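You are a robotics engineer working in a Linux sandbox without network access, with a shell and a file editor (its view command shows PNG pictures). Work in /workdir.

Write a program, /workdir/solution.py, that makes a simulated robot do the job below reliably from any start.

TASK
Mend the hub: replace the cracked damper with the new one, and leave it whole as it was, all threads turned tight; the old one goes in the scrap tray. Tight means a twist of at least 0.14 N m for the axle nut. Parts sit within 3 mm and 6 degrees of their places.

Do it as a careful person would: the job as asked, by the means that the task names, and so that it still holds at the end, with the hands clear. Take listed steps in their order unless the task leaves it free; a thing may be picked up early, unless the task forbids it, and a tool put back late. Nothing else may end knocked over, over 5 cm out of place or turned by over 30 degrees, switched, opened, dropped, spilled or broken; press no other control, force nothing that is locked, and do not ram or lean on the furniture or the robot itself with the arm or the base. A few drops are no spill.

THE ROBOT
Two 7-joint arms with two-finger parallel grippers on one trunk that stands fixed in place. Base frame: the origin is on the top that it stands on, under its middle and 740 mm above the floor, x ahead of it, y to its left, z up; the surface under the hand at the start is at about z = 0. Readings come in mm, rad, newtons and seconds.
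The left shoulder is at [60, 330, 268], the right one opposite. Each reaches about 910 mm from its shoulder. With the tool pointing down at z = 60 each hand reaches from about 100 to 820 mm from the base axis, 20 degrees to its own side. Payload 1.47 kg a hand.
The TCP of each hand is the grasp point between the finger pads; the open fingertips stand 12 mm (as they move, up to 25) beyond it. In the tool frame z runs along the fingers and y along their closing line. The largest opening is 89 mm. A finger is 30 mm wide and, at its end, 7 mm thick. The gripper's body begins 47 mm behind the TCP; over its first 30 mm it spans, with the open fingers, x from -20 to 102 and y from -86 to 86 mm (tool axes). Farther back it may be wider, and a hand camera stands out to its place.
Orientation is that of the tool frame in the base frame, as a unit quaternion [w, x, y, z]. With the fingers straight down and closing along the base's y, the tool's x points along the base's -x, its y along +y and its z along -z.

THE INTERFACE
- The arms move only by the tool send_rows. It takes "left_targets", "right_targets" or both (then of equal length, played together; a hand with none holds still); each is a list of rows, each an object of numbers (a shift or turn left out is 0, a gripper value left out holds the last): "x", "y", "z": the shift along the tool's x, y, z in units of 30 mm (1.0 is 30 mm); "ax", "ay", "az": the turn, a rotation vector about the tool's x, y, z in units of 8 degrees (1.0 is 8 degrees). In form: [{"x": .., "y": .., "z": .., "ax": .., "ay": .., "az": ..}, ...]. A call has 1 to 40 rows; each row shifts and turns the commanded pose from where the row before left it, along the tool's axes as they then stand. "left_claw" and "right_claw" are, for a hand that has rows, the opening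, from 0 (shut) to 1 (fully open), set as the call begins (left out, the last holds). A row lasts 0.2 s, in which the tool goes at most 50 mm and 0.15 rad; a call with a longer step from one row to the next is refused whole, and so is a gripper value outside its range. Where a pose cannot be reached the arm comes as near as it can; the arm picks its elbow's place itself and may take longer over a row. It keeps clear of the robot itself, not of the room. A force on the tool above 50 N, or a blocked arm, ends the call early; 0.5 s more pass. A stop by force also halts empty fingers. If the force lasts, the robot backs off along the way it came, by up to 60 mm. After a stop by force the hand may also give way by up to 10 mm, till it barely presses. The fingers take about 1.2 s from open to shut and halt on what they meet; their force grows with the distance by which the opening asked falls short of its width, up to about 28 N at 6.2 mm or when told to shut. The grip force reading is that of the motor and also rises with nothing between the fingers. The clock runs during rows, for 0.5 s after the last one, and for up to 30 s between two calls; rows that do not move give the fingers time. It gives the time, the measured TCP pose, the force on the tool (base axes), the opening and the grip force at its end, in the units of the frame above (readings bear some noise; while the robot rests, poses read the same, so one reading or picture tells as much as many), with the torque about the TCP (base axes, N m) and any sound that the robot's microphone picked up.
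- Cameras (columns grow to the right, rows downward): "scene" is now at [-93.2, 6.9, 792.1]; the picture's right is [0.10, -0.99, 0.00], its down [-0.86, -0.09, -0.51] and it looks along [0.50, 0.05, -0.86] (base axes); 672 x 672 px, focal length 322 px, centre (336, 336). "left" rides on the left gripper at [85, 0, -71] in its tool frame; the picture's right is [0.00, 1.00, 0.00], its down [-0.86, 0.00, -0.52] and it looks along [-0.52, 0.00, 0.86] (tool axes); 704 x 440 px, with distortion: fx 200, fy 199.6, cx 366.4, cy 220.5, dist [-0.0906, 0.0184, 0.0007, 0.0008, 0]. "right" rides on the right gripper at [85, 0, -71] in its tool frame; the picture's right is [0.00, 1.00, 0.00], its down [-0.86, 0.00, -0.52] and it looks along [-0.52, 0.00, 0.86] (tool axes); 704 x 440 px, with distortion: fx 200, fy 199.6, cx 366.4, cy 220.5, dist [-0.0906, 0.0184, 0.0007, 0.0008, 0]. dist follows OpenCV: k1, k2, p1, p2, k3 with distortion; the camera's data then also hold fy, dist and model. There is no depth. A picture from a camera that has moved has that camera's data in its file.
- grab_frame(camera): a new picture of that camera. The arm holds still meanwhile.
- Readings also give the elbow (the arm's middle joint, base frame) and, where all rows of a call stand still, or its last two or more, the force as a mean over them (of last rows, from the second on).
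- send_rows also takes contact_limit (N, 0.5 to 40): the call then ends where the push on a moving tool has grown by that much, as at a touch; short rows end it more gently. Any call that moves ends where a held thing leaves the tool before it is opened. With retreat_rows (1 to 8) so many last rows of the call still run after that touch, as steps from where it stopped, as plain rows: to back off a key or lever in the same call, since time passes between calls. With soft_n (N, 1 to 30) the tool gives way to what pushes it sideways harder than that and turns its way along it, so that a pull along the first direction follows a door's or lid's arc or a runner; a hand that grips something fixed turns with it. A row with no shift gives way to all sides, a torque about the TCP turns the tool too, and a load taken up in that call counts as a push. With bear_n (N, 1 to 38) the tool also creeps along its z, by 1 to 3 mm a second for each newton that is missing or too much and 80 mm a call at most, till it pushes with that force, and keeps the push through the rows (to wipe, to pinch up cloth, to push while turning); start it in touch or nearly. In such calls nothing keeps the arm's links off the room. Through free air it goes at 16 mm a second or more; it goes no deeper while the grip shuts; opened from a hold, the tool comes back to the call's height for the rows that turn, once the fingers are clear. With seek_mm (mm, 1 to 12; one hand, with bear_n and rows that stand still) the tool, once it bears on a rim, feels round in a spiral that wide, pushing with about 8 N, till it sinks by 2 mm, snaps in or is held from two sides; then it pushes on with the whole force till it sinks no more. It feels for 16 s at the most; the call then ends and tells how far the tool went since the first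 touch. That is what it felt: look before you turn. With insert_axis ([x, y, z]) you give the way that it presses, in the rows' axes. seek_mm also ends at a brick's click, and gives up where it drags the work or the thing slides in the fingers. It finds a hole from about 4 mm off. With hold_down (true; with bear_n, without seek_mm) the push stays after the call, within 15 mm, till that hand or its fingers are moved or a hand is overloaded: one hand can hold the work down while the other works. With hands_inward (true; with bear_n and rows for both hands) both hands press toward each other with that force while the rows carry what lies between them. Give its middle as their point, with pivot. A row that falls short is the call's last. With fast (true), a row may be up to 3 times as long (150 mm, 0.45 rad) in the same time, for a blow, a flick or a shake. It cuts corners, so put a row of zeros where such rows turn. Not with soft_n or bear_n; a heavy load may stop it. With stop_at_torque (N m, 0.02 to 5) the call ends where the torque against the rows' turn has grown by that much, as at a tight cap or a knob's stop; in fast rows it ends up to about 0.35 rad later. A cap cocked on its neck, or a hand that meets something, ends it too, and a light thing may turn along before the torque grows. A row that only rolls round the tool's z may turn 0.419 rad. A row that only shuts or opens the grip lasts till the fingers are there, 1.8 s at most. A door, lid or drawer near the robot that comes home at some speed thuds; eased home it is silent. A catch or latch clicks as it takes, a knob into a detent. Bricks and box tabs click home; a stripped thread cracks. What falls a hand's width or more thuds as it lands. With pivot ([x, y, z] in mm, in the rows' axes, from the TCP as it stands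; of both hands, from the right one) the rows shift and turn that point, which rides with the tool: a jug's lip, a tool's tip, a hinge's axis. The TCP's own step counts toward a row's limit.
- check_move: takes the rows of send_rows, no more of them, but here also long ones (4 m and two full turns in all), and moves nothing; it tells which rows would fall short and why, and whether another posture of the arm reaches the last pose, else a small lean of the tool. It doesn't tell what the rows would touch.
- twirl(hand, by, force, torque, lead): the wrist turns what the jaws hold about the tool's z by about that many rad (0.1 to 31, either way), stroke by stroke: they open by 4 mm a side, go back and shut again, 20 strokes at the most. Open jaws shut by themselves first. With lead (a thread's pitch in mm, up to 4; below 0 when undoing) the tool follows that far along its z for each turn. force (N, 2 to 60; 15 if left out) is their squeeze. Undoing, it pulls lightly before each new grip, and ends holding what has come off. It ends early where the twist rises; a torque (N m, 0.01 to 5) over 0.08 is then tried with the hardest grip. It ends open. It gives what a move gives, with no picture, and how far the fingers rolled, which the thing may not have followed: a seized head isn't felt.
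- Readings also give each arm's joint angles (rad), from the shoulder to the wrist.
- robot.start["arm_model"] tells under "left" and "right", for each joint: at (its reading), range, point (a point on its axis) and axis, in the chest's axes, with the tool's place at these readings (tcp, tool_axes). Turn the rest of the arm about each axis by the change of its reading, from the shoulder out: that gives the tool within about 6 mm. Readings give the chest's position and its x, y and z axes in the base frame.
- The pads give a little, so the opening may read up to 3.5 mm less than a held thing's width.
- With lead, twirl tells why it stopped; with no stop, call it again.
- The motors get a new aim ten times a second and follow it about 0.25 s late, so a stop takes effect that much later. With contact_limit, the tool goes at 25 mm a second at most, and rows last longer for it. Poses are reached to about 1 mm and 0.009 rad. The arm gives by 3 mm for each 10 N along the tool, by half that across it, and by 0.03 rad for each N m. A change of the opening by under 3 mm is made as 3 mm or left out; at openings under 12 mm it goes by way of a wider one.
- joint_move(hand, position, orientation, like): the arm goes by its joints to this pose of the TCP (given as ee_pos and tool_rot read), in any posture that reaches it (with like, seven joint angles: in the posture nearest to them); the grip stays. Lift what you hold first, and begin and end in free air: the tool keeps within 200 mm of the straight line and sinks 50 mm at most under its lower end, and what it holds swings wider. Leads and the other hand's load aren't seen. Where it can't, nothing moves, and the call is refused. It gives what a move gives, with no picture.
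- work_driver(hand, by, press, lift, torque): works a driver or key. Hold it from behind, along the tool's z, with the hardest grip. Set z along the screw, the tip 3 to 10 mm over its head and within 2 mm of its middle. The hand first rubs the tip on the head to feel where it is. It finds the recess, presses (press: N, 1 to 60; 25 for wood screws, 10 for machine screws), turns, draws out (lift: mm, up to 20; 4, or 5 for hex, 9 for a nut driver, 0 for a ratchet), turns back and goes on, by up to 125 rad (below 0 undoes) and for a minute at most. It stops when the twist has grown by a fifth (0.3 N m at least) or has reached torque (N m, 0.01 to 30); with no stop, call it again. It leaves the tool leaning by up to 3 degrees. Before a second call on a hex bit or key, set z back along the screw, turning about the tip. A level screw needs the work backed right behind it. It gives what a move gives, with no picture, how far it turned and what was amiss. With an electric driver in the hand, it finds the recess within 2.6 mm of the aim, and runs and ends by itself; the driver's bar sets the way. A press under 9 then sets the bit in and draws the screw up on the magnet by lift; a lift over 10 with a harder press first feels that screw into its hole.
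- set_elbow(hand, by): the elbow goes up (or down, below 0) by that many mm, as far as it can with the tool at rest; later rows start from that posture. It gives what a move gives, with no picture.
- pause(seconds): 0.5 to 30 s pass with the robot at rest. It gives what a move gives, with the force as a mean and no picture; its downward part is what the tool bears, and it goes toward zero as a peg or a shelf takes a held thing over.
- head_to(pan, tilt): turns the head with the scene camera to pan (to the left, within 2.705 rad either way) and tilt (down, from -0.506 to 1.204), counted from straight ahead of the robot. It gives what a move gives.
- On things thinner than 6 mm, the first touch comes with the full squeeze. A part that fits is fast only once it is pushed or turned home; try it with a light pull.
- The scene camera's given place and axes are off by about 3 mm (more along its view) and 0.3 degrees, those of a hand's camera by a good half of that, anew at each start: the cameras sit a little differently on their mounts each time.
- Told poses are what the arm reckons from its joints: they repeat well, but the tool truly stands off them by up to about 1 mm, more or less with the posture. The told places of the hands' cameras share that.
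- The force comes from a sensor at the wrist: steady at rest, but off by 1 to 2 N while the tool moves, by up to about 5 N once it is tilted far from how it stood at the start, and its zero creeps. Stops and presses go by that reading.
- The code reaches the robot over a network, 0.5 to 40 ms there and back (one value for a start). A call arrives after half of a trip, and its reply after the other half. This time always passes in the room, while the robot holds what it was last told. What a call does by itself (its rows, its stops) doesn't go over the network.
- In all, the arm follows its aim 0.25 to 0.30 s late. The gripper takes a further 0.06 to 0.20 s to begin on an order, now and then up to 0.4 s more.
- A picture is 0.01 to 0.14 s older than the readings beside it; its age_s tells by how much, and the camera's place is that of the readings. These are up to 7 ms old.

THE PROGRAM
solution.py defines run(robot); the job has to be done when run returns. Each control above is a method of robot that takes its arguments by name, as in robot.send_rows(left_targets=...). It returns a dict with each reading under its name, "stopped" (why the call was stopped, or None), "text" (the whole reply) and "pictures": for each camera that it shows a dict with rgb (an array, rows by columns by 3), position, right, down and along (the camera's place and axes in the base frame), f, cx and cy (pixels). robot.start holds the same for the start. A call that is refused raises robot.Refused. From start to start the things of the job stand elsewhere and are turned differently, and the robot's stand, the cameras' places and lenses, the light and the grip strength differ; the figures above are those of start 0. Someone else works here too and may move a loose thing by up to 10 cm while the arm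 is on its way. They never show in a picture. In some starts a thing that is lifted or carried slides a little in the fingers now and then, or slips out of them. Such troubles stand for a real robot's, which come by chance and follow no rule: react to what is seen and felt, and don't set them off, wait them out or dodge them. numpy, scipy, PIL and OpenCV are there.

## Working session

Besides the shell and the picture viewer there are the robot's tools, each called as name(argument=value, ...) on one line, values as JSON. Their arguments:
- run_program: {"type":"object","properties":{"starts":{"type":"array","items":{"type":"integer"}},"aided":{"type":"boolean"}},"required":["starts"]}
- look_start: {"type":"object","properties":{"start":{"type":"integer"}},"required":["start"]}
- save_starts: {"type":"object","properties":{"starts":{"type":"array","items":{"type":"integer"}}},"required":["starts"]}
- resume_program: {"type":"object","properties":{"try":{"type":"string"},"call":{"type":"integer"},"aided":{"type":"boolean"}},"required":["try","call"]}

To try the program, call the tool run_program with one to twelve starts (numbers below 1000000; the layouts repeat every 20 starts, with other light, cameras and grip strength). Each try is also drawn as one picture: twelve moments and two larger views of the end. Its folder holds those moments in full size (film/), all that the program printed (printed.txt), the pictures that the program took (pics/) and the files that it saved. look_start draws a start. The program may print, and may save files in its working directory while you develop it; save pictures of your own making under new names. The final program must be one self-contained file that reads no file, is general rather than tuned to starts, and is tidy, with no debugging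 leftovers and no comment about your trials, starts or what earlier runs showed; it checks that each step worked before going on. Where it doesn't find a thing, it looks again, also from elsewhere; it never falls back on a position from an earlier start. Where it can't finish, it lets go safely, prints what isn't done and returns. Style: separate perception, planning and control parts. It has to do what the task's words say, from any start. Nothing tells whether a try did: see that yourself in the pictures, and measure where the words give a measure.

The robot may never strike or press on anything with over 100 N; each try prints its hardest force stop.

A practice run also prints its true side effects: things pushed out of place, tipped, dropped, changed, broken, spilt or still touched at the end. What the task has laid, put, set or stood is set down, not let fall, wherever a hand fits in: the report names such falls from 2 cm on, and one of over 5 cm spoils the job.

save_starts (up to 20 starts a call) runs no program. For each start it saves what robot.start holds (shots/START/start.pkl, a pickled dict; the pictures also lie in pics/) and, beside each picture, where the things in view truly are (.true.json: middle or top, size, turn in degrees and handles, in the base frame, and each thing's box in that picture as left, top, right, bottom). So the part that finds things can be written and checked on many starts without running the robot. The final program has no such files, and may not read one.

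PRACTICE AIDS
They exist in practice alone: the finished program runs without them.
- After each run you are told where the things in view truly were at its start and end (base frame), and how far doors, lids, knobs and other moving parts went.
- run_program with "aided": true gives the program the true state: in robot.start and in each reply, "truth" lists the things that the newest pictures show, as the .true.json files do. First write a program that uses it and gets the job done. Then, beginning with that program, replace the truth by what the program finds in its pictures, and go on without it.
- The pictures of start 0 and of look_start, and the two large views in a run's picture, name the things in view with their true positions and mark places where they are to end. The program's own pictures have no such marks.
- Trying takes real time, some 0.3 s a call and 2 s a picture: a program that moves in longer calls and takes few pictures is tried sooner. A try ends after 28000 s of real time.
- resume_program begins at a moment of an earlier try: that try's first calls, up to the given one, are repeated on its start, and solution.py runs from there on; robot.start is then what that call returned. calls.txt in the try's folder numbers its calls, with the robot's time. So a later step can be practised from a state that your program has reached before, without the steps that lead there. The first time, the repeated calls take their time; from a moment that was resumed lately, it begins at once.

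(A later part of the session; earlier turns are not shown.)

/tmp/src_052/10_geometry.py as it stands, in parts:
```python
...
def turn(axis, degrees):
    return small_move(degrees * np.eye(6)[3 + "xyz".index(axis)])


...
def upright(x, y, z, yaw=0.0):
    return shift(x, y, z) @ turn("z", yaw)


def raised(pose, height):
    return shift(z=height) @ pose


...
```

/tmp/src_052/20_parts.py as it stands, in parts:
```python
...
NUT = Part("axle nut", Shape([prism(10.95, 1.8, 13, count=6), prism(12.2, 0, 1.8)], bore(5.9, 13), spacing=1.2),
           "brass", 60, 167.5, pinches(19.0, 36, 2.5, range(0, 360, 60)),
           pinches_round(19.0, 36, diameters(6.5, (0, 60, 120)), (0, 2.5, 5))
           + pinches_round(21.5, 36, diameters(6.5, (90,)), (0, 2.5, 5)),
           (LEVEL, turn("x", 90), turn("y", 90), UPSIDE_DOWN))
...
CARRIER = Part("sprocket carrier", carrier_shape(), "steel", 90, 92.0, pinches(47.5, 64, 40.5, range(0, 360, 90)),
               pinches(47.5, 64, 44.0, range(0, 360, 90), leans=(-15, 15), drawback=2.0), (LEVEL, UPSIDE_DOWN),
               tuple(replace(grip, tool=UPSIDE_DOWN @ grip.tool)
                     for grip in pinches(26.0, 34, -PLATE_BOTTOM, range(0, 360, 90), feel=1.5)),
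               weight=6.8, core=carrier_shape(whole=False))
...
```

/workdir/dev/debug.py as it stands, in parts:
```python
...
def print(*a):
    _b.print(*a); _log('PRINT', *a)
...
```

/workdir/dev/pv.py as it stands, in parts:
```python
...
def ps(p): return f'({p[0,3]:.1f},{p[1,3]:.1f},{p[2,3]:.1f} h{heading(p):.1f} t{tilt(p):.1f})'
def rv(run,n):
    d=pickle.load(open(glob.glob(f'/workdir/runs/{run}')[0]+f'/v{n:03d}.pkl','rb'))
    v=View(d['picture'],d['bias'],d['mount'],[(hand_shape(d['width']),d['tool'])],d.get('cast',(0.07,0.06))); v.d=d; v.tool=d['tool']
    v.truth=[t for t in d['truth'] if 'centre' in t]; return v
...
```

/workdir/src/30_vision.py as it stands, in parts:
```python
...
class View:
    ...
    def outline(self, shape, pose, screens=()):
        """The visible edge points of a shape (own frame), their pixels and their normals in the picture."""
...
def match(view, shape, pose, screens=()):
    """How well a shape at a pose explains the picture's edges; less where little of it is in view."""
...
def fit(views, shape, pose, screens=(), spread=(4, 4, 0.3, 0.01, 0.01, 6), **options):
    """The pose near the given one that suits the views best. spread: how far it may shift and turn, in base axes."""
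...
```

```bash
cd /workdir; sed -n 305,362p runs/053_start97/log.txt | cut -c1-330; ls runs/053_start97 | tail -8; cat dev/debug.py
```

```text
[491]    . send_ r 9 {'contact_limit': 4.0} (285.3,-154.7,208.8 h30.4 t0.3) F [-0.7, -0.4, -0.3] Tz 0.01 w 19.2 J -1.7 0.8 2.5 2.6 -0.5 1.2 0.6 e 61 -516 501 STOP stopped in row 5 (right hand): the force on the tool changed by as much as was asked; the  
[493]    . send_ r 3 {'bear_n': 8, 'seek_mm': 3} (284.3,-154.9,202.6 h30.3 t0.2) F [0.2, -0.5, -0.1] Tz 0.02 w 19.2 J -1.7 0.8 2.5 2.7 -0.5 1.2 0.6 e 62 -515 501 STOP stopped in row 3 (right hand): it sank and bears again, or is held from two sides; the com ['the right tool went since the first touch: [-0.7, -0.2, -5.8]']
[495]    . send_ r 1 {'right_claw': 0.4044943820224719} (284.2,-154.9,202.6 h30.3 t0.2) F [0.2, -0.4, -0.4] Tz 0.01 w 36.4 J -1.7 0.8 2.5 2.7 -0.5 1.2 0.6 e 62 -515 501  
[496]    . send_ r 3  (284.2,-155.4,247.6 h30.3 t0.2) F [0.2, -0.1, -0.2] Tz 0.0 w 36.4 J -1.7 0.8 2.5 2.5 -0.4 1.4 0.6 e 63 -521 496  
[496] look 57 right (284.7,-155.8,247.6 h30.3 t0.2)
[496] hub True (284.4,-155.1,0.0 h0.5 t0.0) m 0.62 [([284.0, -155.0], -90.0)]
[496] confirm axle nut near (284.4,-155.1,174.5 h30.5 t0.0) -> (284.4,-155.1,174.5 h30.7 t0.0) m 0.51 tint [0.16 0.6 ] TRUE 284,-155,175/181 h31 t0
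[496] plan (284.4,-155.1,174.5 h30.7 t0.0) ('right', '(284.4,-155.1,202.2 h30.7 t0.0)', 19.0, 1.26)
[497]    . set_e r 0 {'by': 200} (284.1,-155.3,247.1 h30.3 t0.2) F [0.4, -0.2, -0.2] Tz 0.02 w 36.4 J -2.1 0.7 2.9 2.6 -0.2 1.3 0.3 e -7 -467 524 STOP out of reach ['right : row 1']
[498]    . send_ r 3  (284.0,-154.9,380.1 h30.3 t0.3) F [0.3, -0.1, -1.1] Tz 0.01 w 36.4 J -1.9 0.7 2.8 2.2 -0.2 1.7 0.4 e 33 -482 522  
[500]    . send_ r 5  (440.4,-50.0,398.1 h30.3 t0.2) F [0.4, 0.2, -0.7] Tz 0.01 w 36.4 J -1.8 -0.0 2.4 1.5 0.0 1.6 0.1 e 103 -296 561  
[504]    . joint r 0 {'position': [360.0, -330.1, 397.9], 'orientation': [0, 1, 0, 0], 'like': [0, -0.6, 0, 2.1, 0, 1.6, 0]} (360.0,-329.7,398.2 h0.1 t0.1) F [0.6, 0.0, -0.7] Tz 0.02 w 36.4 J 0.0 -0.6 0.0 2.1 0.0 1.6 -0.0 e -52 -330 544  
[506]    . send_ r 6 {'right_claw': 0.4044943820224719} (283.7,-155.2,246.4 h30.6 t0.3) F [0.3, -0.5, -0.6] Tz 0.02 w 36.4 J 0.3 -0.7 0.3 2.6 0.2 1.3 -0.1 e -90 -361 523  
[506] look 58 right (284.2,-155.6,246.4 h30.6 t0.3)
[506] hub True (284.7,-155.2,0.0 h0.5 t0.0) m 0.63 [([284.0, -155.0], -90.0)]
[506] confirm axle nut near (284.7,-155.2,174.5 h30.7 t0.0) -> (284.7,-155.2,174.5 h31.6 t0.0) m 0.49 tint [0.18 0.63] TRUE 284,-155,175/181 h31 t0
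[507]    . send_ r 1  (284.3,-155.0,238.8 h31.6 t0.4) F [0.1, 0.0, -0.4] Tz 0.02 w 36.4 J 0.3 -0.7 0.3 2.6 0.2 1.2 -0.1 e -86 -360 525  
[507] look 59 right (284.8,-155.4,238.8 h31.6 t0.4)
[507] hub True (285.0,-155.3,0.0 h0.5 t0.0) m 0.63 [([284.0, -155.0], -90.0)]
[507] confirm axle nut near (285.0,-155.3,174.5 h31.6 t0.0) -> (285.0,-155.2,174.5 h28.9 t0.0) m 0.51 tint [0.18 0.64] TRUE 284,-155,175/181 h31 t0
[509]    . send_ r 8 {'contact_limit': 6} (284.5,-155.7,202.0 h29.0 t0.3) F [0.2, -0.4, -0.7] Tz 0.0 w 36.4 J 0.3 -0.7 0.3 2.7 0.2 1.1 -0.0 e -82 -357 529  
[561]    . twirl r 0 {'by': 14.0, 'force': 30, 'torque': 0.25, 'lead': 1.25} (284.4,-155.6,199.0 h-53.9 t0.7) F [0.0, 0.2, -0.5] Tz 0.02 w 29.2 J 0.1 -0.7 0.5 2.7 0.4 1.2 1.3 e -100 -323 519  ['fingers rolled: 13.998', 'strokes: 6']
[562]    . send_ r 1 {'right_claw': 0.4044943820224719} (284.4,-155.6,199.0 h-53.9 t0.7) F [0.1, 0.2, -0.5] Tz 0.02 w 36.4 J 0.1 -0.7 0.5 2.7 0.4 1.2 1.3 e -100 -323 519  
[564]    . send_ r 8  (283.8,-154.2,198.8 h6.3 t0.3) F [0.0, -0.5, -0.5] Tz 0.03 w 36.4 J 0.3 -0.7 0.3 2.7 0.2 1.1 0.4 e -77 -363 530  
[617]    . twirl r 0 {'by': 14.0, 'force': 30, 'torque': 0.25, 'lead': 1.25} (284.0,-154.9,197.4 h-76.4 t0.5) F [0.2, -0.5, -0.5] Tz 0.02 w 29.2 J 0.1 -0.7 0.5 2.7 0.4 1.2 1.7 e -103 -312 516  ['fingers rolled: 13.998', 'strokes: 6']
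[618]    . send_ r 1 {'right_claw': 0.4044943820224719} (284.0,-155.0,197.4 h-76.4 t0.5) F [0.3, -0.4, -0.5] Tz 0.02 w 36.4 J 0.1 -0.7 0.5 2.7 0.4 1.2 1.7 e -103 -312 516  
[622]    . send_ r 16  (285.2,-154.8,197.4 h43.5 t0.2) F [0.0, -0.2, -0.8] Tz 0.02 w 36.4 J 0.5 -0.6 0.1 2.7 0.1 1.1 -0.2 e -57 -389 535  
[660]    . twirl r 0 {'by': 14.0, 'force': 30, 'torque': 0.25, 'lead': 1.25} (284.4,-154.8,194.8 h-106.9 t0.5) F [0.5, -0.4, -0.8] Tz 0.03 w 29.2 J -0.1 -0.8 0.6 2.7 0.5 1.2 2.1 e -114 -290 506 STOP the twist at the wrist rose to the torque asked for ['fingers rolled: 9.076', 'strokes: 5', 'stopped: the twist at the wrist rose t
[661]    . send_ r 1  (284.1,-155.0,196.9 h-106.9 t0.6) F [0.3, 0.1, -0.7] Tz 0.01 w 29.2 J -0.1 -0.8 0.6 2.7 0.5 1.2 2.1 e -114 -290 506  
[663]    . send_ r 1 {'right_claw': 0.0} (284.3,-155.0,197.1 h-106.9 t0.5) F [1.6, -0.1, -0.4] Tz -0.04 w 19.2 J -0.1 -0.8 0.6 2.7 0.5 1.2 2.1 e -115 -290 506  
[664]    . send_ r 1 {'right_claw': 0.4044943820224719} (284.3,-155.0,197.0 h-106.9 t0.5) F [0.5, 0.1, -0.4] Tz 0.01 w 36.4 J -0.1 -0.8 0.6 2.7 0.5 1.2 2.1 e -114 -290 506  
[665]    . send_ r 3  (284.7,-155.5,241.9 h-106.9 t0.5) F [0.7, -0.2, -0.1] Tz 0.02 w 36.4 J -0.1 -0.8 0.6 2.6 0.4 1.3 2.1 e -120 -291 502  
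[665] look 60 right (285.2,-155.9,241.9 h-106.9 t0.5)
[665] hub True (284.6,-154.8,0.0 h0.5 t0.0) m 0.61 [([284.0, -155.0], -90.0)]
[665] confirm axle nut near (284.6,-154.8,167.5 h0.5 t0.0) -> None m 0.13 tint [0.16 0.63] TRUE 284,-155,167/174 h13 t0
[665] PRINT Mishap: the nut has not come tight on its seat.
[671]    . send_ r 27 {'right_claw': 1.0} (284.2,-239.2,225.4 h90.3 t0.3) F [0.5, -0.4, -0.5] Tz 0.01 w 88.8 J 0.7 -0.9 -0.3 2.7 -0.2 1.3 -1.0 e -75 -469 494  
[671] look 61 right (284.7,-239.6,225.4 h90.3 t0.3)
[671] hub True (284.7,-155.1,0.0 h0.5 t0.0) m 0.71 [([284.0, -155.0], -90.0)]
[671] ===== refit and tighten the axle nut
[671] saved state at call 217 step 12
[671] saved state at call 217 step 12
[672]    . set_e r 0 {'by': 200} (284.1,-239.0,225.1 h90.2 t0.3) F [0.7, -0.4, -0.6] Tz 0.02 w 88.8 J 0.6 -0.9 -0.1 2.7 -0.1 1.3 -1.1 e -93 -436 500 STOP out of reach ['right : row 1']
[675]    . send_ r 8 {'right_claw': 1.0} (310.4,-139.3,225.9 h29.8 t0.3) F [0.2, -0.7, -0.5] Tz 0.02 w 88.8 J 0.4 -0.6 0.2 2.5 0.1 1.1 0.0 e -46 -361 544  
[675] look 62 right (310.9,-139.7,225.9 h29.8 t0.3)
[675] suspects axle nut 0 [] TRUE 284,-155,167/174 h13 t0 7s
[684]    . send_ r 2 {'right_claw': 1.0} (284.2,-154.5,226.9 h30.0 t0.3) F [0.6, -0.2, -0.9] Tz 0.01 w 88.8 J 0.4 -0.7 0.2 2.6 0.1 1.2 0.0 e -76 -378 528  
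[684] look 63 right (284.7,-154.9,226.9 h30.0 t0.3)
[688]    . send_ r 16 {'right_claw': 1.0} (284.1,-154.5,227.2 h149.9 t0.1) F [0.3, -0.6, -0.3] Tz 0.02 w 88.8 J 0.9 -0.7 -0.2 2.6 -0.1 1.2 -1.8 e -22 -448 529  
[688] look 64 right (284.6,-154.9,227.2 h149.9 t0.1)
[694]    . send_ r 30 {'right_claw': 1.0} (284.1,-154.8,227.0 h-90.2 t0.0) F [0.2, -0.4, -0.8] Tz 0.01 w 88.8 J -0.1 -0.8 0.6 2.6 0.5 1.3 1.8 e -122 -284 499  
[694] look 65 right (284.6,-155.2,227.0 h-90.2 t0.0)
[694] locate axle nut lead [ 285. -155.  174.] None  TRUE 284,-155,167/174 h13 t0 4s
[694] confirm axle nut near (284.7,-155.1,167.5 h0.5 t0.0) -> (284.7,-155.2,167.5 h13.9 t0.0) m 0.42 tint [0.18 0.63] TRUE 284,-155,167/174 h13 t0
[694] confirm axle nut near (284.7,-155.1,167.5 h0.5 t0.0) -> (284.8,-155.1,167.5 h-46.1 t0.0) m 0.38 tint [0.14 0.64] TRUE 284,-155,167/174 h13 t0
[694] confirm axle nut near (284.7,-155.1,167.5 h0.5 t0.0) -> (284.6,-155.2,167.5 h12.6 t0.0) m 0.43 tint [0.14 0.61] TRUE 284,-155,167/174 h13 t0
[694] plan (284.7,-155.1,167.5 h13.9 t0.0) ('right', '(284.7,-155.1,195.1 h13.9 t0.0)', 19.0, 1.33)
[702]    . send_ r 14 {'right_claw': 0.4044943820224719} (283.9,-154.7,241.1 h14.0 t0.1) F [0.3, -0.8, -0.7] Tz 0.01 w 36.0 J 0.4 -0.7 0.3 2.6 0.2 1.2 0.3 e -83 -369 526  
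v066.pkl
v067.pkl
v068.pkl
v069.pkl
v070.pkl
v071.pkl
v072.pkl
v073.pkl


# ---------------- development logging (not part of the final file)
import pickle as _pickle, builtins as _b, time as _time, traceback as _tb
_LOG = open('log.txt', 'w'); _S = {'n': 0, 'link': None, 'truth': [], 'calls': 0}
_TN = {'axle nut': 'axle nut', 'washer': 'axle washer', 'collar': 'axle collar', 'sprocket carrier': 'sprocket carrier',
       'new damper': 'damper', 'cracked damper': 'cracked damper', 'scrap tray': 'scrap tray'}
def _log(*a):
    c = _S['link'].readings['clock'] if _S['link'] else 0
    _b.print(f'[{c:.0f}]', *a, file=_LOG); _LOG.flush()
def print(*a):
    _b.print(*a); _log('PRINT', *a)
def _ps(p): return 'None' if p is None else f'({p[0,3]:.1f},{p[1,3]:.1f},{p[2,3]:.1f} h{heading(p):.1f} t{min(tilt(p),180-tilt(p)):.1f})'
def _truth(part, near):
    ts = [t for t in _S['truth'] if t['name'] == _TN.get(part.name) and 'centre' in t]
    if not ts: return ''
    t = min(ts, key=lambda t: np.linalg.norm(np.array(t['centre']) - near[:3, 3]))
    return f"TRUE {t['centre'][0]:.0f},{t['centre'][1]:.0f},{t['foot_top_z'][0]:.0f}/{t['centre'][2]:.0f} h{t['yaw']:.0f} t{t['tilt']}"
_call0 = Link.call
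def _call(self, control, **a):
    _S['link'] = self; _S['calls'] += 1; r = _call0(self, control, **a); R = self.readings
    side = a.get('hand') or ('left' if 'left_targets' in a else 'right')
    extra = [l for l in R['text'].split('\n') if not l.startswith(('left_', 'right_', 'chest', 'head', 'clock', 'stopped in row', 'stops so far', 'left joints', 'right joints', 'truth'))]
    q = Rotation.from_quat(np.roll(R[side + '_tool_rot'], -1)).as_matrix(); p = shift(*R[side + '_ee_pos']); p[:3, :3] = q
    _log('   .', control[:5], side[0], len(a.get(side + '_targets', [])), {k: v for k, v in a.items() if 'targets' not in k and k != 'hand'} or '', _ps(p), 'F', R[side + '_contact_force'], 'Tz', R[side + '_torque'][2],
         'w', R[side + '_gripper_width'], 'J', *[round(v, 1) for v in R[side + '_joint angles']], 'e', *np.round(R[side + '_elbow']).astype(int), ('STOP ' + r[:90]) if r else '', [e.replace('hand out of reach, approached as far as the arm can', '')[:100] for e in extra] or '')
    return r
Link.call = _call
def _look(self):
    r = self.link.robot.grab_frame(camera=self.side); pic = r['pictures'][self.side]; _S['n'] += 1; _S['calls'] += 1; _S['truth'] = r.get('truth', [])
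    _pickle.dump(dict(picture=pic, bias=self.bias, mount=self.mount, cast=self.cast, width=self.width, tool=self.pose, truth=_S['truth'], side=self.side,
                      load=self.load and (self.load.part.name, self.load.pose)), open(f"v{_S['n']:03d}.pkl", 'wb'))
    _log('look', _S['n'], self.side, _ps(self.pose))
    return View(pic, self.bias, self.mount, [(hand_shape(self.width), self.pose)], self.cast)
Hand.look = _look
_find0 = find
def find(view, part, centre, half, screens=(), *a, **k):
    p = _find0(view, part, centre, half, screens, *a, **k)
    if not (_S.get('quiet') and p is None): _log('find', part.name, 'near', _ps(centre), half, '->', _ps(p), '' if p is None else f'm {match(view, part.shape, p, screens):.2f} tint {tint(view, part.shape, p, screens).round(2)}', _truth(part, centre if p is None else p))
    return p
_conf0 = confirm
def confirm(view, part, seat, screens):
    p = _conf0(view, part, seat, screens)
    _log('confirm', part.name, 'near', _ps(seat), '->', _ps(p), f'm {match(view, part.shape, seat if p is None else p, screens):.2f} tint {tint(view, part.shape, seat if p is None else p, screens).round(2)}', _truth(part, seat))
    return p
_held0 = held_pose
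def held_pose(view, part, tool, held, screens):
    p = _held0(view, part, tool, held, screens); q = None if p is None else tool @ p
    _log('held', part.name, 'exp', _ps(tool @ held), '->', _ps(q), '' if p is None else f'm {match(view, part.shape, q, screens):.2f}', _truth(part, tool @ held))
    return p
_hub0 = hub_pose
def hub_pose(view, hub, covered, screens):
    p = _hub0(view, hub, covered, screens)
    _log('hub', covered, _ps(p), '' if p is None else f'm {match(view, CARRIER.shape if covered else HUB, raised(p, 92 * covered), screens):.2f}',
         [(t['centre'][:2], t['yaw']) for t in _S['truth'] if t['name'] == 'wheel hub' and 'centre' in t])
    return p
_cal0 = calibrate
def calibrate(views, carrier, screens):
    m, p = _cal0(views, carrier, screens)
    _log('calib', m[:3, 3].round(2), np.degrees(cv2.Rodrigues(m[:3, :3])[0].ravel()).round(2), _ps(p), [round(match(v, CARRIER.shape, p, screens), 2) for v in views], _truth(CARRIER, p))
    return m, p
_sus0 = suspects
def suspects(view, part, fields, screens):
    _S['quiet'] = True; t = _time.process_time(); r = _sus0(view, part, fields, screens); _S['quiet'] = False
    _pickle.dump(dict(part=part.name, fields=fields, view=_S['n'], bench=_bench(_S['job'].bench)), open(f"sus{_S['n']:03d}.pkl", 'wb'))
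    _log('suspects', part.name, len(r), [_ps(p) for p in r[:1]], _truth(part, fields[0][0]), f'{_time.process_time() - t:.0f}s'); return r
_loc0 = locate
def locate(views, part, suspect, screens):
    t = _time.process_time(); p = _loc0(views, part, suspect, screens)
    _pickle.dump(dict(part=part.name, suspect=suspect, views=list(range(_S['n'] - len(views) + 1, _S['n'] + 1)), bench=_bench(_S['job'].bench), result=p), open(f"loc{_S['n']:03d}.pkl", 'wb'))
    _log('locate', part.name, 'lead', part.middle(suspect).round(), _ps(p), '' if p is None else f'mid {part.middle(p).round(1)} up {p[2, :3].round(2)} tilt {tilt(p):.0f} m {merit(views, part, p, screens):.2f}', _truth(part, suspect), f'{_time.process_time() - t:.0f}s'); return p
def _bench(b):
    return dict(hub=b.hub, places={p.name: q for p, q in b.places.items()}, full=[i for i, p in enumerate(POCKETS) if any(p is q for q in b.full_pockets)])
_plan0 = plan_carry
def plan_carry(hands, grips, start, goals, obstacles):
    p = _plan0(hands, grips, start, goals, obstacles)
    _log('plan', _ps(start), None if p is None else (p.hand.side, _ps(start @ p.grip.tool), p.grip.width, round(p.cost, 2)))
    return p
_steps0 = Repair.steps
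_PARTS = {p.name: p for p in (NUT, WASHER, COLLAR, CARRIER, NEW_DAMPER, OLD_DAMPER, TRAY, REST)}
def _save(job, k):
    b = job.bench
    if b is None: return
    ix = lambda q: [i for i, p in enumerate(POCKETS) if p is q][0]
    _pickle.dump(dict(step=k, board=b.board, hub=b.hub, places={p.name: q for p, q in b.places.items()}, missing={p.name: q for p, q in b.missing.items()},
                      fallen=[p.name for p in b.disturbed], full=[ix(q) for q in b.full_pockets], pocket=None if job.pocket is None else ix(job.pocket),
                      hands=[(h.bias, h.mount, h.aim, h.cast) for h in job.hands], model=job.hands[0].link.readings['arm_model']), open(f"state{_S['calls']:04d}.pkl", 'wb'))
    _log('saved state at call', _S['calls'], 'step', k)
def _load(job, d):
    b = job.bench = Bench(d['board'], [h.shoulder for h in job.hands]); b.hub = d['hub']
    b.places = {_PARTS[n]: q for n, q in d['places'].items()}; b.missing = {_PARTS[n]: q for n, q in d['missing'].items()}
    b.disturbed = {_PARTS[n] for n in d['fallen']}; b.full_pockets = [POCKETS[i] for i in d['full']]; job.pocket = None if d['pocket'] is None else POCKETS[d['pocket']]
    for h, x in zip(job.hands, d['hands']): h.bias, h.mount, h.aim, h.cast = x
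def _steps(self):
    _S['job'] = self; steps = _steps0(self); first = 0
    if _S.get('state'): _load(self, _S['state']); first = _S['state']['step']
    return [(n, (lambda n=n, f=f, k=k: (_S.update(step=k), _log('=====', n), _save(self, k), f()))) for k, (n, f) in enumerate(steps)][first:]
Repair.steps = _steps
_search0 = Worker.search
def _search(self, part):
    if part in self.bench.disturbed and not any(h.load for h in self.hands): _save(self, _S['step'])
    return _search0(self, part)
Worker.search = _search
_run0 = run
def run(robot):
    t = _time.time()
    if 'RESUME' in globals():
        _S['state'] = _pickle.load(open('/workdir/runs/%s/state%04d.pkl' % RESUME, 'rb')); _S['calls'] = RESUME[1]; robot.start['arm_model'] = _S['state']['model']
    try: _run0(robot)
    except BaseException:
        _log(_tb.format_exc()); raise
    finally: _log('real seconds', round(_time.time() - t))
```

```bash
cd /workdir; cat src/30_vision.py
```

```text
# ======================================================================================
# Perception
# ======================================================================================

GOOD_MATCH, FAIR_MATCH = 0.42, 0.3


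def edge_tensor(image):
    """For each pixel the edge energy, and its two parts by doubled direction."""
    across, down = (cv2.Scharr(image, -1, dx, 1 - dx) / 32 for dx in (1, 0))
    xx, yy, xy = (across * across).sum(2), (down * down).sum(2), (across * down).sum(2)
    return np.dstack([xx + yy, xx - yy, 2 * xy])


class View:
    """A picture with its camera, and the edge strength in it by direction."""

    def __init__(self, picture, bias=np.eye(4), mount=np.eye(4), screens=(), cast=(0.0, 0.0)):
        self.rgb = np.asarray(picture["rgb"])[:, :, :3].astype(np.float32)
        left, _, right = np.linalg.svd(np.column_stack([picture[k] for k in ("right", "down", "along")]))
        self.told = shift(*picture["position"])
        self.told[:3, :3] = left @ right
        self.pose = bias @ self.told @ mount
        self.focal = np.array([picture["f"], picture.get("fy", picture["f"])], float)
        self.middle = np.array([picture["cx"], picture["cy"]], float) - 0.5
        self.distortion = np.array(picture.get("dist", np.zeros(5)), float)
        self.screens, self.cast = list(screens), cast
        self.tone = cv2.GaussianBlur(np.sqrt(self.rgb + 4.0), (0, 0), 0.7)
        self.tensor = edge_tensor(self.tone)
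        self.grain = float(np.median(self.tensor[..., 0]))
        self.open = np.pad(np.ones(np.subtract(self.rgb.shape[:2], 6), np.float32), 3)

    @property
    def eye(self):
        return self.pose[:3, 3]

    def project(self, points, pose=None):
        pose = self.pose if pose is None else pose
        seen = (np.asarray(points, float) - pose[:3, 3]) @ pose[:3, :3]
        depth = np.maximum(seen[..., 2], 1e-3)
        x, y = np.clip(seen[..., 0] / depth, -4, 4), np.clip(seen[..., 1] / depth, -4, 4)
        k1, k2, p1, p2, k3 = self.distortion
        r2 = x * x + y * y
        gain = 1 + r2 * (k1 + r2 * (k2 + r2 * k3))
        bent = np.stack([x * gain + 2 * p1 * x * y + p2 * (r2 + 2 * x * x),
                         y * gain + p1 * (r2 + 2 * y * y) + 2 * p2 * x * y], axis=-1)
        return bent * self.focal + self.middle

    def inside(self, pixels, border=3):
        height, width = self.rgb.shape[:2]
        return ((pixels > border) & (pixels < (width - 1 - border, height - 1 - border))).all(axis=-1)

    def outline(self, shape, pose, screens=()):
        """The visible edge points of a shape (own frame), their pixels and their normals in the picture."""
        points, tangents = shape.edges(pose, self.eye, [*self.screens, *screens])
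        pixels = self.project(apply(pose, points))
        along = self.project(apply(pose, points + 0.2 * tangents)) - pixels
        length = np.linalg.norm(along, axis=1)
        keep = self.inside(pixels) & (length > 0.3 * np.median(length) if len(length) else True)
        normals = along[keep, ::-1] * (1, -1) / length[keep, None]
        return points[keep], pixels[keep], normals

    def without(self, things):
        """A copy in which the edges of known things are blanked out."""
        view, drawn = copy(self), np.zeros_like(self.open)
        for shape, pose in things:
            others = [thing for thing in things if thing[1] is not pose]
            _, pixels, normals = self.outline(shape, pose, others)
            for a, b in zip(*(np.round(pixels + step * normals[:, ::-1] * (1, -1)).astype(int).tolist() for step in (-1.5, 1.5))):
                cv2.line(drawn, a, b, 1.0, 2)
        view.open = self.open * (1 - drawn)
        view.tensor = self.tensor * view.open[..., None]
        return view


def sample(image, pixels):
    """Bilinear samples of an image at a rows x columns x 2 array of pixels."""
    pixels = pixels.astype(np.float32)
    return cv2.remap(image, pixels[..., 0], pixels[..., 1], cv2.INTER_LINEAR)


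def agreement(view, pixels, normals):
    """From -1 to 1: how clearly an edge with the given normal runs through each pixel."""
    total, even, odd = np.moveaxis(sample(view.tensor, pixels), -1, 0)
    nx, ny = normals[..., 0], normals[..., 1]
    return (even * (nx * nx - ny * ny) + odd * 2 * nx * ny) / (total + 4 * view.grain + 0.01)


def match(view, shape, pose, screens=()):
    """How well a shape at a pose explains the picture's edges; less where little of it is in view."""
    _, pixels, normals = view.outline(shape, pose, screens)
    if len(pixels) < 15:
        return 0.0
    share = len(pixels) / len(shape.edges(pose, view.eye)[0])
    return float(agreement(view, pixels[None], normals).mean()) * min(1.0, math.sqrt(share / 0.4))


def nearest_edges(view, pixels, normals, reach):
    """For each pixel the distance along its normal to the likeliest edge, and a weight for it."""
    steps = np.linspace(-reach - 1, reach + 1, 41)
    line = pixels[:, None] + normals[:, None] * steps[None, :, None]
    total, even, odd = np.moveaxis(sample(view.tensor, line), -1, 0)
    nx, ny = normals[:, :1], normals[:, 1:]
    strength = np.sqrt(np.maximum(total + even * (nx * nx - ny * ny) + odd * 2 * nx * ny, 0) / 2)
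    peak = np.zeros_like(strength)
    peak[:, 1:-1] = (strength[:, 1:-1] >= strength[:, :-2]) & (strength[:, 1:-1] > strength[:, 2:])
    merit = peak * np.maximum(agreement(view, line, normals[:, None]), 0) * np.sqrt(strength)
    best = (merit * np.exp(-(steps / reach) ** 2)).argmax(axis=1)
    crest = np.maximum(strength - 0.6 * strength[np.arange(len(best)), best, None], 0)
    crest *= np.abs(steps - steps[best, None]) < 1.3
    distance = (crest * steps).sum(1) / (crest.sum(1) + 1e-9)
    found = pixels + normals * distance[:, None]
    weight = np.maximum(agreement(view, found[None], normals)[0], 0) * (merit.max(axis=1) > 0)
    return distance, weight


def refine(scene, spread, reaches=(4.0, 3.0, 2.0, 1.5, 1.5), start=0.0):
    """Fit numbers, each expected within its spread of 0, so that the scene's edges meet the pictures'.

    scene(numbers) lists (view, camera pose, shape, shape pose, screens). Returns the numbers.
    """
    spread = np.asarray(spread, float)
    numbers = np.zeros(len(spread)) + start
    for reach in reaches:
        ties = []
        for view, camera, shape, pose, screens in scene(numbers):
            view.pose = camera
            points, pixels, normals = view.outline(shape, pose, screens)
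            distance, weight = nearest_edges(view, pixels, normals, reach) if len(points) else (np.zeros(0),) * 2
            ties.append((points, normals, (pixels * normals).sum(1) + distance, weight))

        def misses(trial):
            return np.concatenate([(view.project(apply(pose, points), camera) * normals).sum(1) - goal
                                   for (view, camera, _, pose, _), (points, normals, goal, _)
                                   in zip(scene(trial), ties)])

        trust = np.concatenate([tie[3] for tie in ties])
        miss = misses(numbers)
        slopes = np.column_stack([(misses(numbers + 0.01 * unit) - miss) / 0.01 for unit in np.eye(len(spread))])
        step = np.zeros(len(spread))
        for _ in range(4):
            weight = trust / (1 + ((miss + slopes @ step) / (0.35 * reach)) ** 2)
            step = -np.linalg.solve(slopes.T @ (slopes * weight[:, None]) + np.diag(spread ** -2.0),
                                    slopes.T @ (miss * weight) + numbers / spread ** 2)
        numbers = numbers + step
    return numbers


def fit(views, shape, pose, screens=(), spread=(4, 4, 0.3, 0.01, 0.01, 6), **options):
    """The pose near the given one that suits the views best. spread: how far it may shift and turn, in base axes."""
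    cameras = [view.pose for view in views]

    def moved(step):
        return shift(*pose[:3, 3]) @ small_move(step) @ shift(*-pose[:3, 3]) @ pose

    return moved(refine(lambda step: [(view, camera, shape, moved(step), screens)
                                      for view, camera in zip(views, cameras)], spread, **options))


class Overhead:
    """A picture redrawn as seen from straight above, on a level square round a point."""

    def __init__(self, view, middle, half, size, detail):
        self.eye, self.middle = view.eye, middle
        self.cell = max(0.9 * np.linalg.norm(view.eye - middle) / view.focal[0], size / detail)
        self.rim = math.ceil(1.7 * size / self.cell)
        self.span = self.rim + math.ceil(half / self.cell)
        steps = np.arange(-self.span, self.span + 1) * self.cell
        pixels = view.project(middle + block(steps, steps, [0]).reshape(len(steps), -1, 3).swapaxes(0, 1))
        tensor = edge_tensor(sample(view.tone, pixels))
        slopes = tensor[..., 1:] / (tensor[..., :1] + 6 * view.grain + 0.02) * sample(view.open, pixels)[..., None]
        self.planes = cv2.split(cv2.GaussianBlur(slopes.astype(np.float32), (0, 0), 0.8))

    def cells(self, points):
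        """Where points show, counted from the middle."""
        sight = points - self.eye
        return (self.eye[:2] + sight[..., :2] * (self.middle[2] - self.eye[2]) / sight[..., 2:] - self.middle[:2]) / self.cell

    def scores(self, shape, pose):
        """How well the shape's outline suits the picture when it is slid to each cell."""
        points, tangents = shape.edges(pose, self.eye)
        places = self.cells(apply(pose, points))
        along = self.cells(apply(pose, points + 0.2 * tangents)) - places
        doubled, length = 2 * np.arctan2(along[:, 0], -along[:, 1]), np.linalg.norm(along, axis=1)
        column, row = np.clip(np.round(places).astype(int).T + self.rim, 0, 2 * self.rim)
        kernels = np.zeros((2, 2 * self.rim + 1, 2 * self.rim + 1), np.float32)
        for kernel, weights in zip(kernels, (np.cos(doubled), np.sin(doubled))):
            np.add.at(kernel, (row, column), weights * length / length.sum())
        return sum(cv2.filter2D(plane, -1, kernel) for plane, kernel in zip(self.planes, kernels))


def sightings(views, shape, poses, half, rise, detail):
    """Scores and poses where the views show a shape in one of the poses, shifted by up to half across and rise up."""
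    seen = apply(poses[0], shape.edges(poses[0], views[0].eye)[0])
    middle = np.r_[np.mean([apply(pose, shape.corners.mean(axis=0)) for pose in poses], axis=0)[:2], np.median(seen[:, 2])]
    size = np.linalg.norm(seen - middle, axis=1).max()
    plans = [Overhead(view, middle, half + rise, size, detail) for view in views]
    cell = min(plan.cell for plan in plans)
    across, up = (np.arange(-round(far / step), round(far / step) + 1) * step for far, step in ((half, cell), (rise, 2 * cell)))
    shifts = block(across, across, up).reshape(len(across), -1, 3)
    lookups = [plan.cells(middle + shifts) + plan.span for plan in plans]
    scores = np.array([np.mean([sample(plan.scores(shape, pose), lookup) for plan, lookup in zip(plans, lookups)], axis=0)
                       for pose in poses])
    best = scores.max(axis=0)
    return [(best[row, column], shift(*shifts[row, column]) @ poses[scores[:, row, column].argmax()])
            for row, column in np.argwhere((best >= maximum_filter(best, (7, 7 * len(up)))) & (best > 0.12))]


def likeliest(found, count):
    return [pose for _, pose in sorted(found, key=lambda entry: -entry[0])[:count]]


def guesses(view, shape, poses, half, detail=35):
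    """Sightings within half of the given poses. Wide fields are cut into tiles, as the slant of view changes."""
    tiles = math.ceil(half / (45 if detail > 20 else 60))
    offsets = (2 * np.arange(tiles) + 1 - tiles) * half / tiles
    return [entry for offset in block(offsets, offsets, [0]) if view.inside(view.project(poses[0][:3, 3] + offset), -20)
            for entry in sightings([view], shape, [shift(*offset) @ pose for pose in poses], half / tiles, 0, detail)]


def possible(view, part, found, things, count):
    """The likeliest of some sightings, well apart, that have the part's colour and are neither in known things nor behind them."""
    poses = []
    for pose in likeliest(found, 400):
        if (len(poses) < count and all(np.linalg.norm(part.middle(pose) - part.middle(other)) > 8 for other in poses)
                and len(view.outline(part.shape, pose, things)[0]) > 0.35 * len(part.shape.edges(pose, view.eye)[0]) > 0
                and not edge_on(view, part, pose) and not clashes(part, pose, things) and has_colour(view, part, pose, things)):
            poses.append(pose)
    return poses


def edge_on(view, part, pose):
    """Whether a part that is sought by its circles is seen so aslant that straight lines would pass for them."""
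    sight = view.eye - part.middle(pose)
    return part.core is not None and abs(sight @ pose[:3, 2]) < 0.3 * np.linalg.norm(sight)


def colours_on(view, shape, pose, screens):
    points = shape.drawn_in(view.outline(shape, pose, screens)[0])
    return sample(view.rgb, view.project(apply(pose, points))[None])[0]


def tint(view, shape, pose, screens=()):
    """The logarithms of red over green and of green over blue on a thing, less the camera's cast."""
    colours = np.log(colours_on(view, shape, pose, screens) + 3.0)
    return np.median(colours[:, :2] - colours[:, 1:], axis=0) - view.cast


def has_colour(view, part, pose, screens=()):
    """Whether the thing at a pose has the part's colour. Brass may be bleached by glare."""
    red, yellow = tint(view, part.shape, pose, screens)
    glare = (colours_on(view, part.shape, pose, screens).max(axis=1) > 225).mean() > 0.25
    return {"red": red > 0.45, "brass": yellow - red > (-0.02 if glare else 0.16), "tan": 0.14 < red + yellow < 0.65,
            "black": red + yellow < 0.14, "steel": red + yellow < 0.4}[part.colour]


def contrast(view, part, pose):
    """From 0 to 0.4: how much a part at this pose would stand out in colour from most of what is round it."""
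    if part.core:  # it is large enough to be told by its edges alone
        return 0.15
    pixels = view.project(apply(pose, part.shape.corners))
    oval = ring(1, 0, 16)[:, :2] @ np.linalg.cholesky(np.cov(pixels.T) + np.eye(2) / 10).T
    colours = np.log(sample(view.rgb, pixels.mean(axis=0) + np.multiply.outer((0.3, 0.7, 2.1), oval)) + 6.0)
    steps = colours[2] - np.median(colours[:2], axis=(0, 1))
    return min(np.percentile(np.linalg.norm(1.4 * steps - 1.2 * steps.mean(axis=1, keepdims=True), axis=1), 25), 0.4)


def merit(views, part, pose, screens):
    """How well views bear out a part at a pose; 0 if what lies there has another colour."""
    scores = [match(view, part.shape, pose, screens) for view in views]
    best = views[np.argmax(scores)]
    return float(np.mean(scores)) if max(scores) > 0 and has_colour(best, part, pose, screens) else 0.0


def best_of(views, part, poses, screens, least):
    """Of some poses the one that the views bear out best, or None if they bear out none."""
    score, pose = max([(merit(views, part, pose, screens), pose) for pose in poses], key=lambda entry: entry[0], default=(0, None))
    return pose if score > least else None


def clashes(part, pose, things):
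    """Whether a part at this pose would stick in the bench or in the things on it."""
    points = apply(pose, part.shape.drawn_in(part.shape.points[::4]))
    inside = [shape.holds(apply(inverse(place), points), 2.0) for shape, place in things]
    return np.any([points[:, 2] < -2, *inside], axis=0).mean() > 0.2


def looks(part, pose, arc):
    """A pose turned about the vertical through all the looks that this gives the part. Each step moves its rim by about arc."""
    period = 360 if abs(pose[2, 2]) < 0.99 else 0 if part.core else part.period
    step, middle = 24 if part.core else min(24, math.degrees(arc / part.radius)), shift(*part.middle(pose))
    return [middle @ turn("z", angle) @ inverse(middle) @ pose for angle in np.arange(0, period, step)] or [pose]


def sought(part):
    """The shape to slide over a picture."""
    return part.core or part.shape


def settle(views, part, seed, screens, **options):
    """A part's pose, fitted from a sighting."""
    if part.core:
        core = fit(views, part.core, seed, screens, **options)
        seed = max((core @ turn("z", angle) for angle in np.arange(-part.period / 2, part.period / 2, 1.5)),
                   key=lambda pose: sum(match(view, part.shape, pose, screens) for view in views))
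    return fit(views, part.shape, seed, screens, **options)


def find(view, part, centre, half, screens=(), count=4, least=GOOD_MATCH):
    """The pose of a part that lies like centre and within half of it, or None if the view shows none."""
    found = guesses(view, sought(part), looks(part, centre, 3.9), half)
    seeds = [centre, *possible(view, part, found, screens, count)]
    return best_of([view], part, [settle([view], part, seed, screens) for seed in seeds], screens, least)


def find_again(view, part, pose, screens):
    """A part's pose near its last one, or None. Black rubber in the hand's shade shows only some of its edges."""
    return find(view, part, pose, 30, screens, least=FAIR_MATCH if part.colour == "black" else GOOD_MATCH)


def suspects(view, part, fields, things):
    """Where a view may show a fallen part, the likeliest first. A field is a level pose, its half width and attitudes."""
    view = view.without(things)
    found = [(score + contrast(view, part, pose), pose) for centre, half, attitudes in fields for attitude in attitudes
             for score, pose in guesses(view, sought(part), looks(part, centre @ part.resting(attitude), 9.6), half, 16)
             if score > 0.22]
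    poses = [settle([view], part, seed, things, spread=(4, 4, 2, 4, 4, 6), reaches=(5, 4, 3, 2, 1.5))
             for seed in possible(view, part, found, things, 24)]
    rated = [(merit([view], part, pose, things) + contrast(view, part, pose), pose) for pose in poses]
    return likeliest([entry for entry in rated if entry[0] > 0.58], len(rated))


def locate(views, part, suspect, things):
    """The pose of a part that lies or leans in any way near a suspect, from close views; None if they show none."""
    blanked, middle = [view.without(things) for view in views], part.middle(suspect)

    def rating(pose):
        edges = min(merit(views, part, pose, things), merit(blanked, part, pose, things) + 0.1)
        return edges + min(0.08, 0.4 * np.mean([contrast(view, part, pose) for view in views]))

    def best(attitudes, give, favour):
        found = []
        for attitude in attitudes:
            poses = looks(part, shift(*middle - part.middle(attitude)) @ attitude, 9.6)
            found += sorted(sightings(blanked, sought(part), poses, 25, 20, 16), key=lambda entry: -entry[0])[:1]
        poses = [settle(blanked, part, seed, things, spread=(3, 3, 3, give, give, 6), reaches=(7, 6, 5, 4, 3, 2, 1.5))
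                 for seed in likeliest([entry for entry in found if not clashes(part, entry[1], things)], 6)]
        return [(rating(pose) + favour, pose) for pose in poses if not clashes(part, pose, things)]

    rated = best(part.attitudes, 0.01, 0.03) + best(part.leanings(), 10, 0.0)
    found = likeliest([entry for entry in rated if entry[0] > (0.45 if part.core else 0.52)], 1)
    if found and part.attitudes[-1] is UPSIDE_DOWN:
        found.append(fit(views, part.shape, found[0] @ shift(z=part.height) @ UPSIDE_DOWN, things, (1, 1, 1, 0.01, 0.01, 1)))
    return best_of(views, part, found, things, 0.0)


def confirm(view, part, seat, screens):
    """The pose of a part that its seat holds in place, or None if the view does not show it there."""
    turns = range(-30, 30, 10) if part is NUT else [0]
    spread = (0.1, 0.1, 0.1, 0.01, 0.01, 6 if part is NUT else 0.3)
    poses = [fit([view], part.shape, seat @ turn("z", angle), screens, spread) for angle in turns]
    return best_of([view], part, poses, screens, FAIR_MATCH)


def calibrate(views, carrier, screens):
    """From views of the sprocket all round: the camera's error on its mount, and the sprocket's pose."""
    def scene(numbers):
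        return [(view, shift(*numbers[10 + 3 * i:13 + 3 * i]) @ view.told @ small_move(numbers[:6]),
                 CARRIER.shape, carrier @ upright(*numbers[6:10]), screens) for i, view in enumerate(views)]

    def offset(view):
        seen = find(view, CARRIER, carrier, 30)
        return np.zeros(3) if seen is None else (carrier - seen + view.pose - view.told)[:3, 3]

    numbers = refine(scene, [2, 2, 2, 0.2, 0.2, 0.2, 5, 5, 0.3, 2] + [0.1] * 3 * len(views), (3, 3, 2, 1.5, 1.5),
                     start=np.concatenate([np.zeros(10), *map(offset, views)]))
    return small_move(numbers[:6]), carrier @ upright(*numbers[6:10])


def held_pose(view, part, tool, held, screens):
    """A part's pose in the tool frame, or None. It may have slid or swung in the fingers, but that needs clear evidence.

    A soft part swings more readily.
    """
    shape, expected = part.squeezed or part.shape, tool @ held
    cases = [(abs(angle) / 300, spun(expected, angle), (1, 1, 0.1, 0.1, 0.1, 1.5)) for angle in (0, -4, 4)]
    cases += [(0.06, raised(expected, -slide), (1, 1, 3, 0.2, 0.2, 1.5)) for slide in (-4, 3, 6, 9, 12)]
    cases += [(0.11 if part.squeezed else 0.2, tool @ shift(*held[:3, 3]) @ turn("y", swing) @ shift(*-held[:3, 3]) @ held,
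               (1.5, 1.5, 3, 4, 4, 1.5)) for swing in (-24, -12, 0, 12, 24)]
    fits = [(doubt, fit([view], shape, seed, screens, spread)) for doubt, seed, spread in cases]
    pose = likeliest([(match(view, shape, pose, screens) - doubt, pose) for doubt, pose in fits], 1)[0]
    return inverse(tool) @ pose if match(view, shape, pose, screens) > FAIR_MATCH else None


def hub_pose(view, hub, covered, screens):
    """The hub's pose near the given one, or None. When it is covered, its sprocket stands in for it."""
    shape, height = (CARRIER.shape, CARRIER.seat) if covered else (HUB, 0.0)
    pose = fit([view], shape, raised(hub, height), screens, (3, 3, 0.1, 0.01, 0.01, 2))
    if match(view, shape, pose, screens) < GOOD_MATCH:
        seeds = likeliest(guesses(view, shape, [spun(raised(hub, height), angle) for angle in (0, -3, 3)], 25), 1)
        pose = fit([view], shape, (*seeds, pose)[0], screens, (3, 3, 0.1, 0.01, 0.01, 2))
    if match(view, shape, pose, screens) < GOOD_MATCH:
        return None
    return upright(*pose[:2, 3], 0.0, heading(hub if covered else pose))


def cracked_pocket(view, hub):
    """The pocket (hub frame) whose damper is tan and not black, or None if none stands out."""
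    warmth = [tint(view, NEW_DAMPER.shape, hub @ pocket, [(HUB, hub)]).sum() for pocket in POCKETS]
    order = np.argsort(warmth)
    return POCKETS[order[-1]] if warmth[order[-1]] - warmth[order[-2]] > 0.2 else None
```

```bash
cd /workdir; cat dev/t21.py | head -40; sed -n 1,30p dev/t66.py
```

```text
import os
os.environ['OMP_NUM_THREADS']=os.environ['OPENBLAS_NUM_THREADS']='1'
exec(open('/workdir/dev/pv.py').read()); cv2.setNumThreads(1)
PARTS={p.name:p for p in (NUT,WASHER,COLLAR,CARRIER,NEW_DAMPER,OLD_DAMPER,TRAY,REST)}
TN={'axle nut':'axle nut','washer':'axle washer','collar':'axle collar','sprocket carrier':'sprocket carrier','new damper':'damper','cracked damper':'cracked damper'}
SH=[np.array([60,-330,268.]),np.array([60,330,268.])]
def bench(d):
    b=Bench(d['hub'],SH); b.places={PARTS[n]:q for n,q in d['places'].items()}; b.full_pockets=[POCKETS[i] for i in d['full']]; return b
def truth(vs,part,b):
    for v in vs:
        for t in v.truth:
            if t['name']==TN[part.name] and not (part is NEW_DAMPER and any(np.linalg.norm(NEW_DAMPER.middle(b.hub@q)-t['centre'])<4 for q in b.full_pockets)): return t
def job(f):
    d=pickle.load(open(f,'rb')); run=f.split('/')[-2]; part=PARTS[d['part']]; b=bench(d['bench']); t0=time.time()
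    if 'fields' in d:
        v=rv(run,d['view']); t=truth([v],part,b)
        if t is None or (part is CARRIER and t['tilt']>90 and len(CARRIER.attitudes)==1): return None
        s=suspects(v,part,b.landings(part,d['fields'][0][0]),b.things())
        e=[np.linalg.norm((part.middle(p)-t['centre'])[:2]) for p in s]; ok=bool(e) and e[0]<25
        return ok,f"{run[2:3]}_{run[9:]} v{d['view']} {part.name[:9]} true {t['centre']} t{t['tilt']} far {np.linalg.norm(d['fields'][0][0][:2,3]-t['centre'][:2]):.0f} err {[round(x) for x in e[:5]]} m {[(round(merit([v.without(b.things())],part,p,b.things()),2),round(float(contrast(v,part,p)),2)) for p in s[:3]]}",time.time()-t0,part.name
    vs=[rv(run,n) for n in d['views']]; t=truth(vs,part,b); p=locate(vs,part,d['suspect'],b.things())
    near=t is not None and np.linalg.norm((part.middle(d['suspect'])-t['centre'])[:2])<30
    if p is None: ok=not near; txt='None'
    else:
        e=np.linalg.norm(part.middle(p)-t['centre']) if t else 99; dt=abs(tilt(p)-t['tilt']) if t else 99
        if part in (WASHER,COLLAR) and t: dt=min(dt,abs(180-tilt(p)-t['tilt']))
        ok=e<3 and dt<6; txt=f"{part.middle(p).round()} t{tilt(p):.0f} e {e:.1f} m {merit(vs,part,p,b.things()):.2f}"
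    return ok,f"{run[2:3]}_{run[9:]} v{d['views'][-1]} {part.name[:9]} true {t and t['centre']} t{t and t['tilt']} near {near} -> {txt}",time.time()-t0,part.name
if __name__=='__main__':
    from multiprocessing import Pool
    import collections
    fs=sorted(glob.glob('/workdir/runs/'+sys.argv[1])); seen=collections.Counter(); keep=[]
    for f in fs:
        k=(f.split('/')[-2],pickle.load(open(f,'rb'))['part']); seen[k]+=1
        if seen[k]<=int(sys.argv[2]): keep.append(f)
    with Pool(2) as P: R=[r for r in P.map(job,keep,1) if r]
    for ok,txt,dt,n in R:
        if not ok or len(sys.argv)>3: print('ok ' if ok else 'BAD',txt)
    print(sum(r[0] for r in R),'of',len(R),{n[:7]:round(np.mean([r[2] for r in R if r[3]==n]),1) for n in {r[3] for r in R}})
exec(open('/workdir/dev/t21.py').read().split("if __n"+"ame__")[0])
from PIL import Image
def pv(run,name,width=81,cast=(0.0,0.0)):
    d=json.load(open(f'/workdir/runs/{run}/pics/{name}.json')); d['rgb']=np.array(Image.open(f'/workdir/runs/{run}/pics/{name}.png'))
    v=View(d,cast=cast); c=np.eye(4); c[:3,:3]=np.column_stack([(0,1,0),(-0.857,0,-0.515),(-0.515,0,0.857)]); c[:3,3]=CAMERA
    v.tool=v.told@inverse(c); v.screens=[(hand_shape(width),v.tool)]; return v
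if __name__=='__main__':
    names=[f.split('/')[-1][:-4] for f in sorted(glob.glob('/workdir/runs/052_start97/pics/*.png')) if 142<=int(f.split("/")[-1][:3])<=152]
    ims=[]
    for n in names:
        v=pv('052_start97',n); p=fit([v],NEW_DAMPER.shape,upright(306,41,12,-3))
        q=find(v,NEW_DAMPER,upright(306,41,12,-3),30)
        print(n,ps(v.tool),ps(p),round(match(v,NEW_DAMPER.shape,p),2),tint(v,NEW_DAMPER.shape,p),q is not None and ps(q))
        ims.append(cv2.resize(v.rgb.astype(np.uint8),(640,400)))
    cv2.imwrite('/workdir/pics/m.png',np.vstack([np.hstack(ims[i:i+2]) for i in (0,2)])[:,:,::-1])
    for n in [f.split('/')[-1][:-4] for f in sorted(glob.glob('/workdir/runs/052_start97/pics/*.png')) if 2<=int(f.split('/')[-1][:3])<=24]:
        v=pv('052_start97',n,89); p=find(v,CARRIER,upright(284,-155,92),30); print(n,None if p is None else tint(v,CARRIER.shape,p))
```

```bash
cd /workdir; cat > dev/t70.py <<'EOF'
exec(open('/workdir/dev/t21.py').read().split("if __n"+"ame__")[0])
v=rv('053_start97',60); hub=upright(284.6,-154.8,0,0.5)
seat=raised(hub,167.5); scr=[(CARRIER.shape,raised(hub,92))]
for a in range(-30,30,5):
    p=fit([v],NUT.shape,seat@turn('z',a),scr,(0.1,0.1,0.1,0.01,0.01,6)); print(a,ps(p),round(match(v,NUT.shape,p,scr),2),round(match(v,NUT.shape,seat@turn('z',a),scr),2))
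p=fit([v],NUT.shape,seat@turn('z',13),scr,(1,1,1,0.01,0.01,6)); print(ps(p),match(v,NUT.shape,p,scr))
im=cv2.resize(v.rgb.astype(np.uint8),None,fx=4,fy=4,interpolation=cv2.INTER_CUBIC); im2=im.copy()
_,px,_=v.outline(NUT.shape,seat@turn('z',12.5),scr)
for x,y in px: cv2.circle(im2,(int(4*x+1.5),int(4*y+1.5)),1,(0,255,0),-1)
c=(4*px.mean(0)).astype(int)
cv2.imwrite('pics/m.png',np.hstack([i[c[1]-250:c[1]+250,c[0]-300:c[0]+300] for i in (im,im2)])[:,:,::-1])
EOF
python dev/t70.py
```

```text
-30 (284.6,-154.8,167.5 h-45.2 t0.0) 0.28 0.2
-25 (284.6,-154.8,167.5 h-44.6 t0.0) 0.28 0.19
-20 (284.6,-154.8,167.5 h-25.2 t0.0) 0.19 0.17
-15 (284.6,-154.8,167.5 h-16.5 t0.0) 0.18 0.17
-10 (284.6,-154.8,167.5 h-11.5 t0.0) 0.17 0.16
-5 (284.6,-154.8,167.5 h6.6 t0.0) 0.22 0.15
0 (284.6,-154.8,167.5 h11.5 t0.0) 0.28 0.17
5 (284.6,-154.8,167.5 h12.7 t0.0) 0.28 0.21
10 (284.6,-154.8,167.5 h13.2 t0.0) 0.28 0.28
15 (284.6,-154.8,167.5 h13.6 t0.0) 0.28 0.27
20 (284.6,-154.8,167.5 h14.0 t0.0) 0.28 0.26
25 (284.6,-154.8,167.5 h14.4 t0.0) 0.27 0.22
(284.5,-154.7,167.6 h14.0 t0.0) 0.2807829843868584
```

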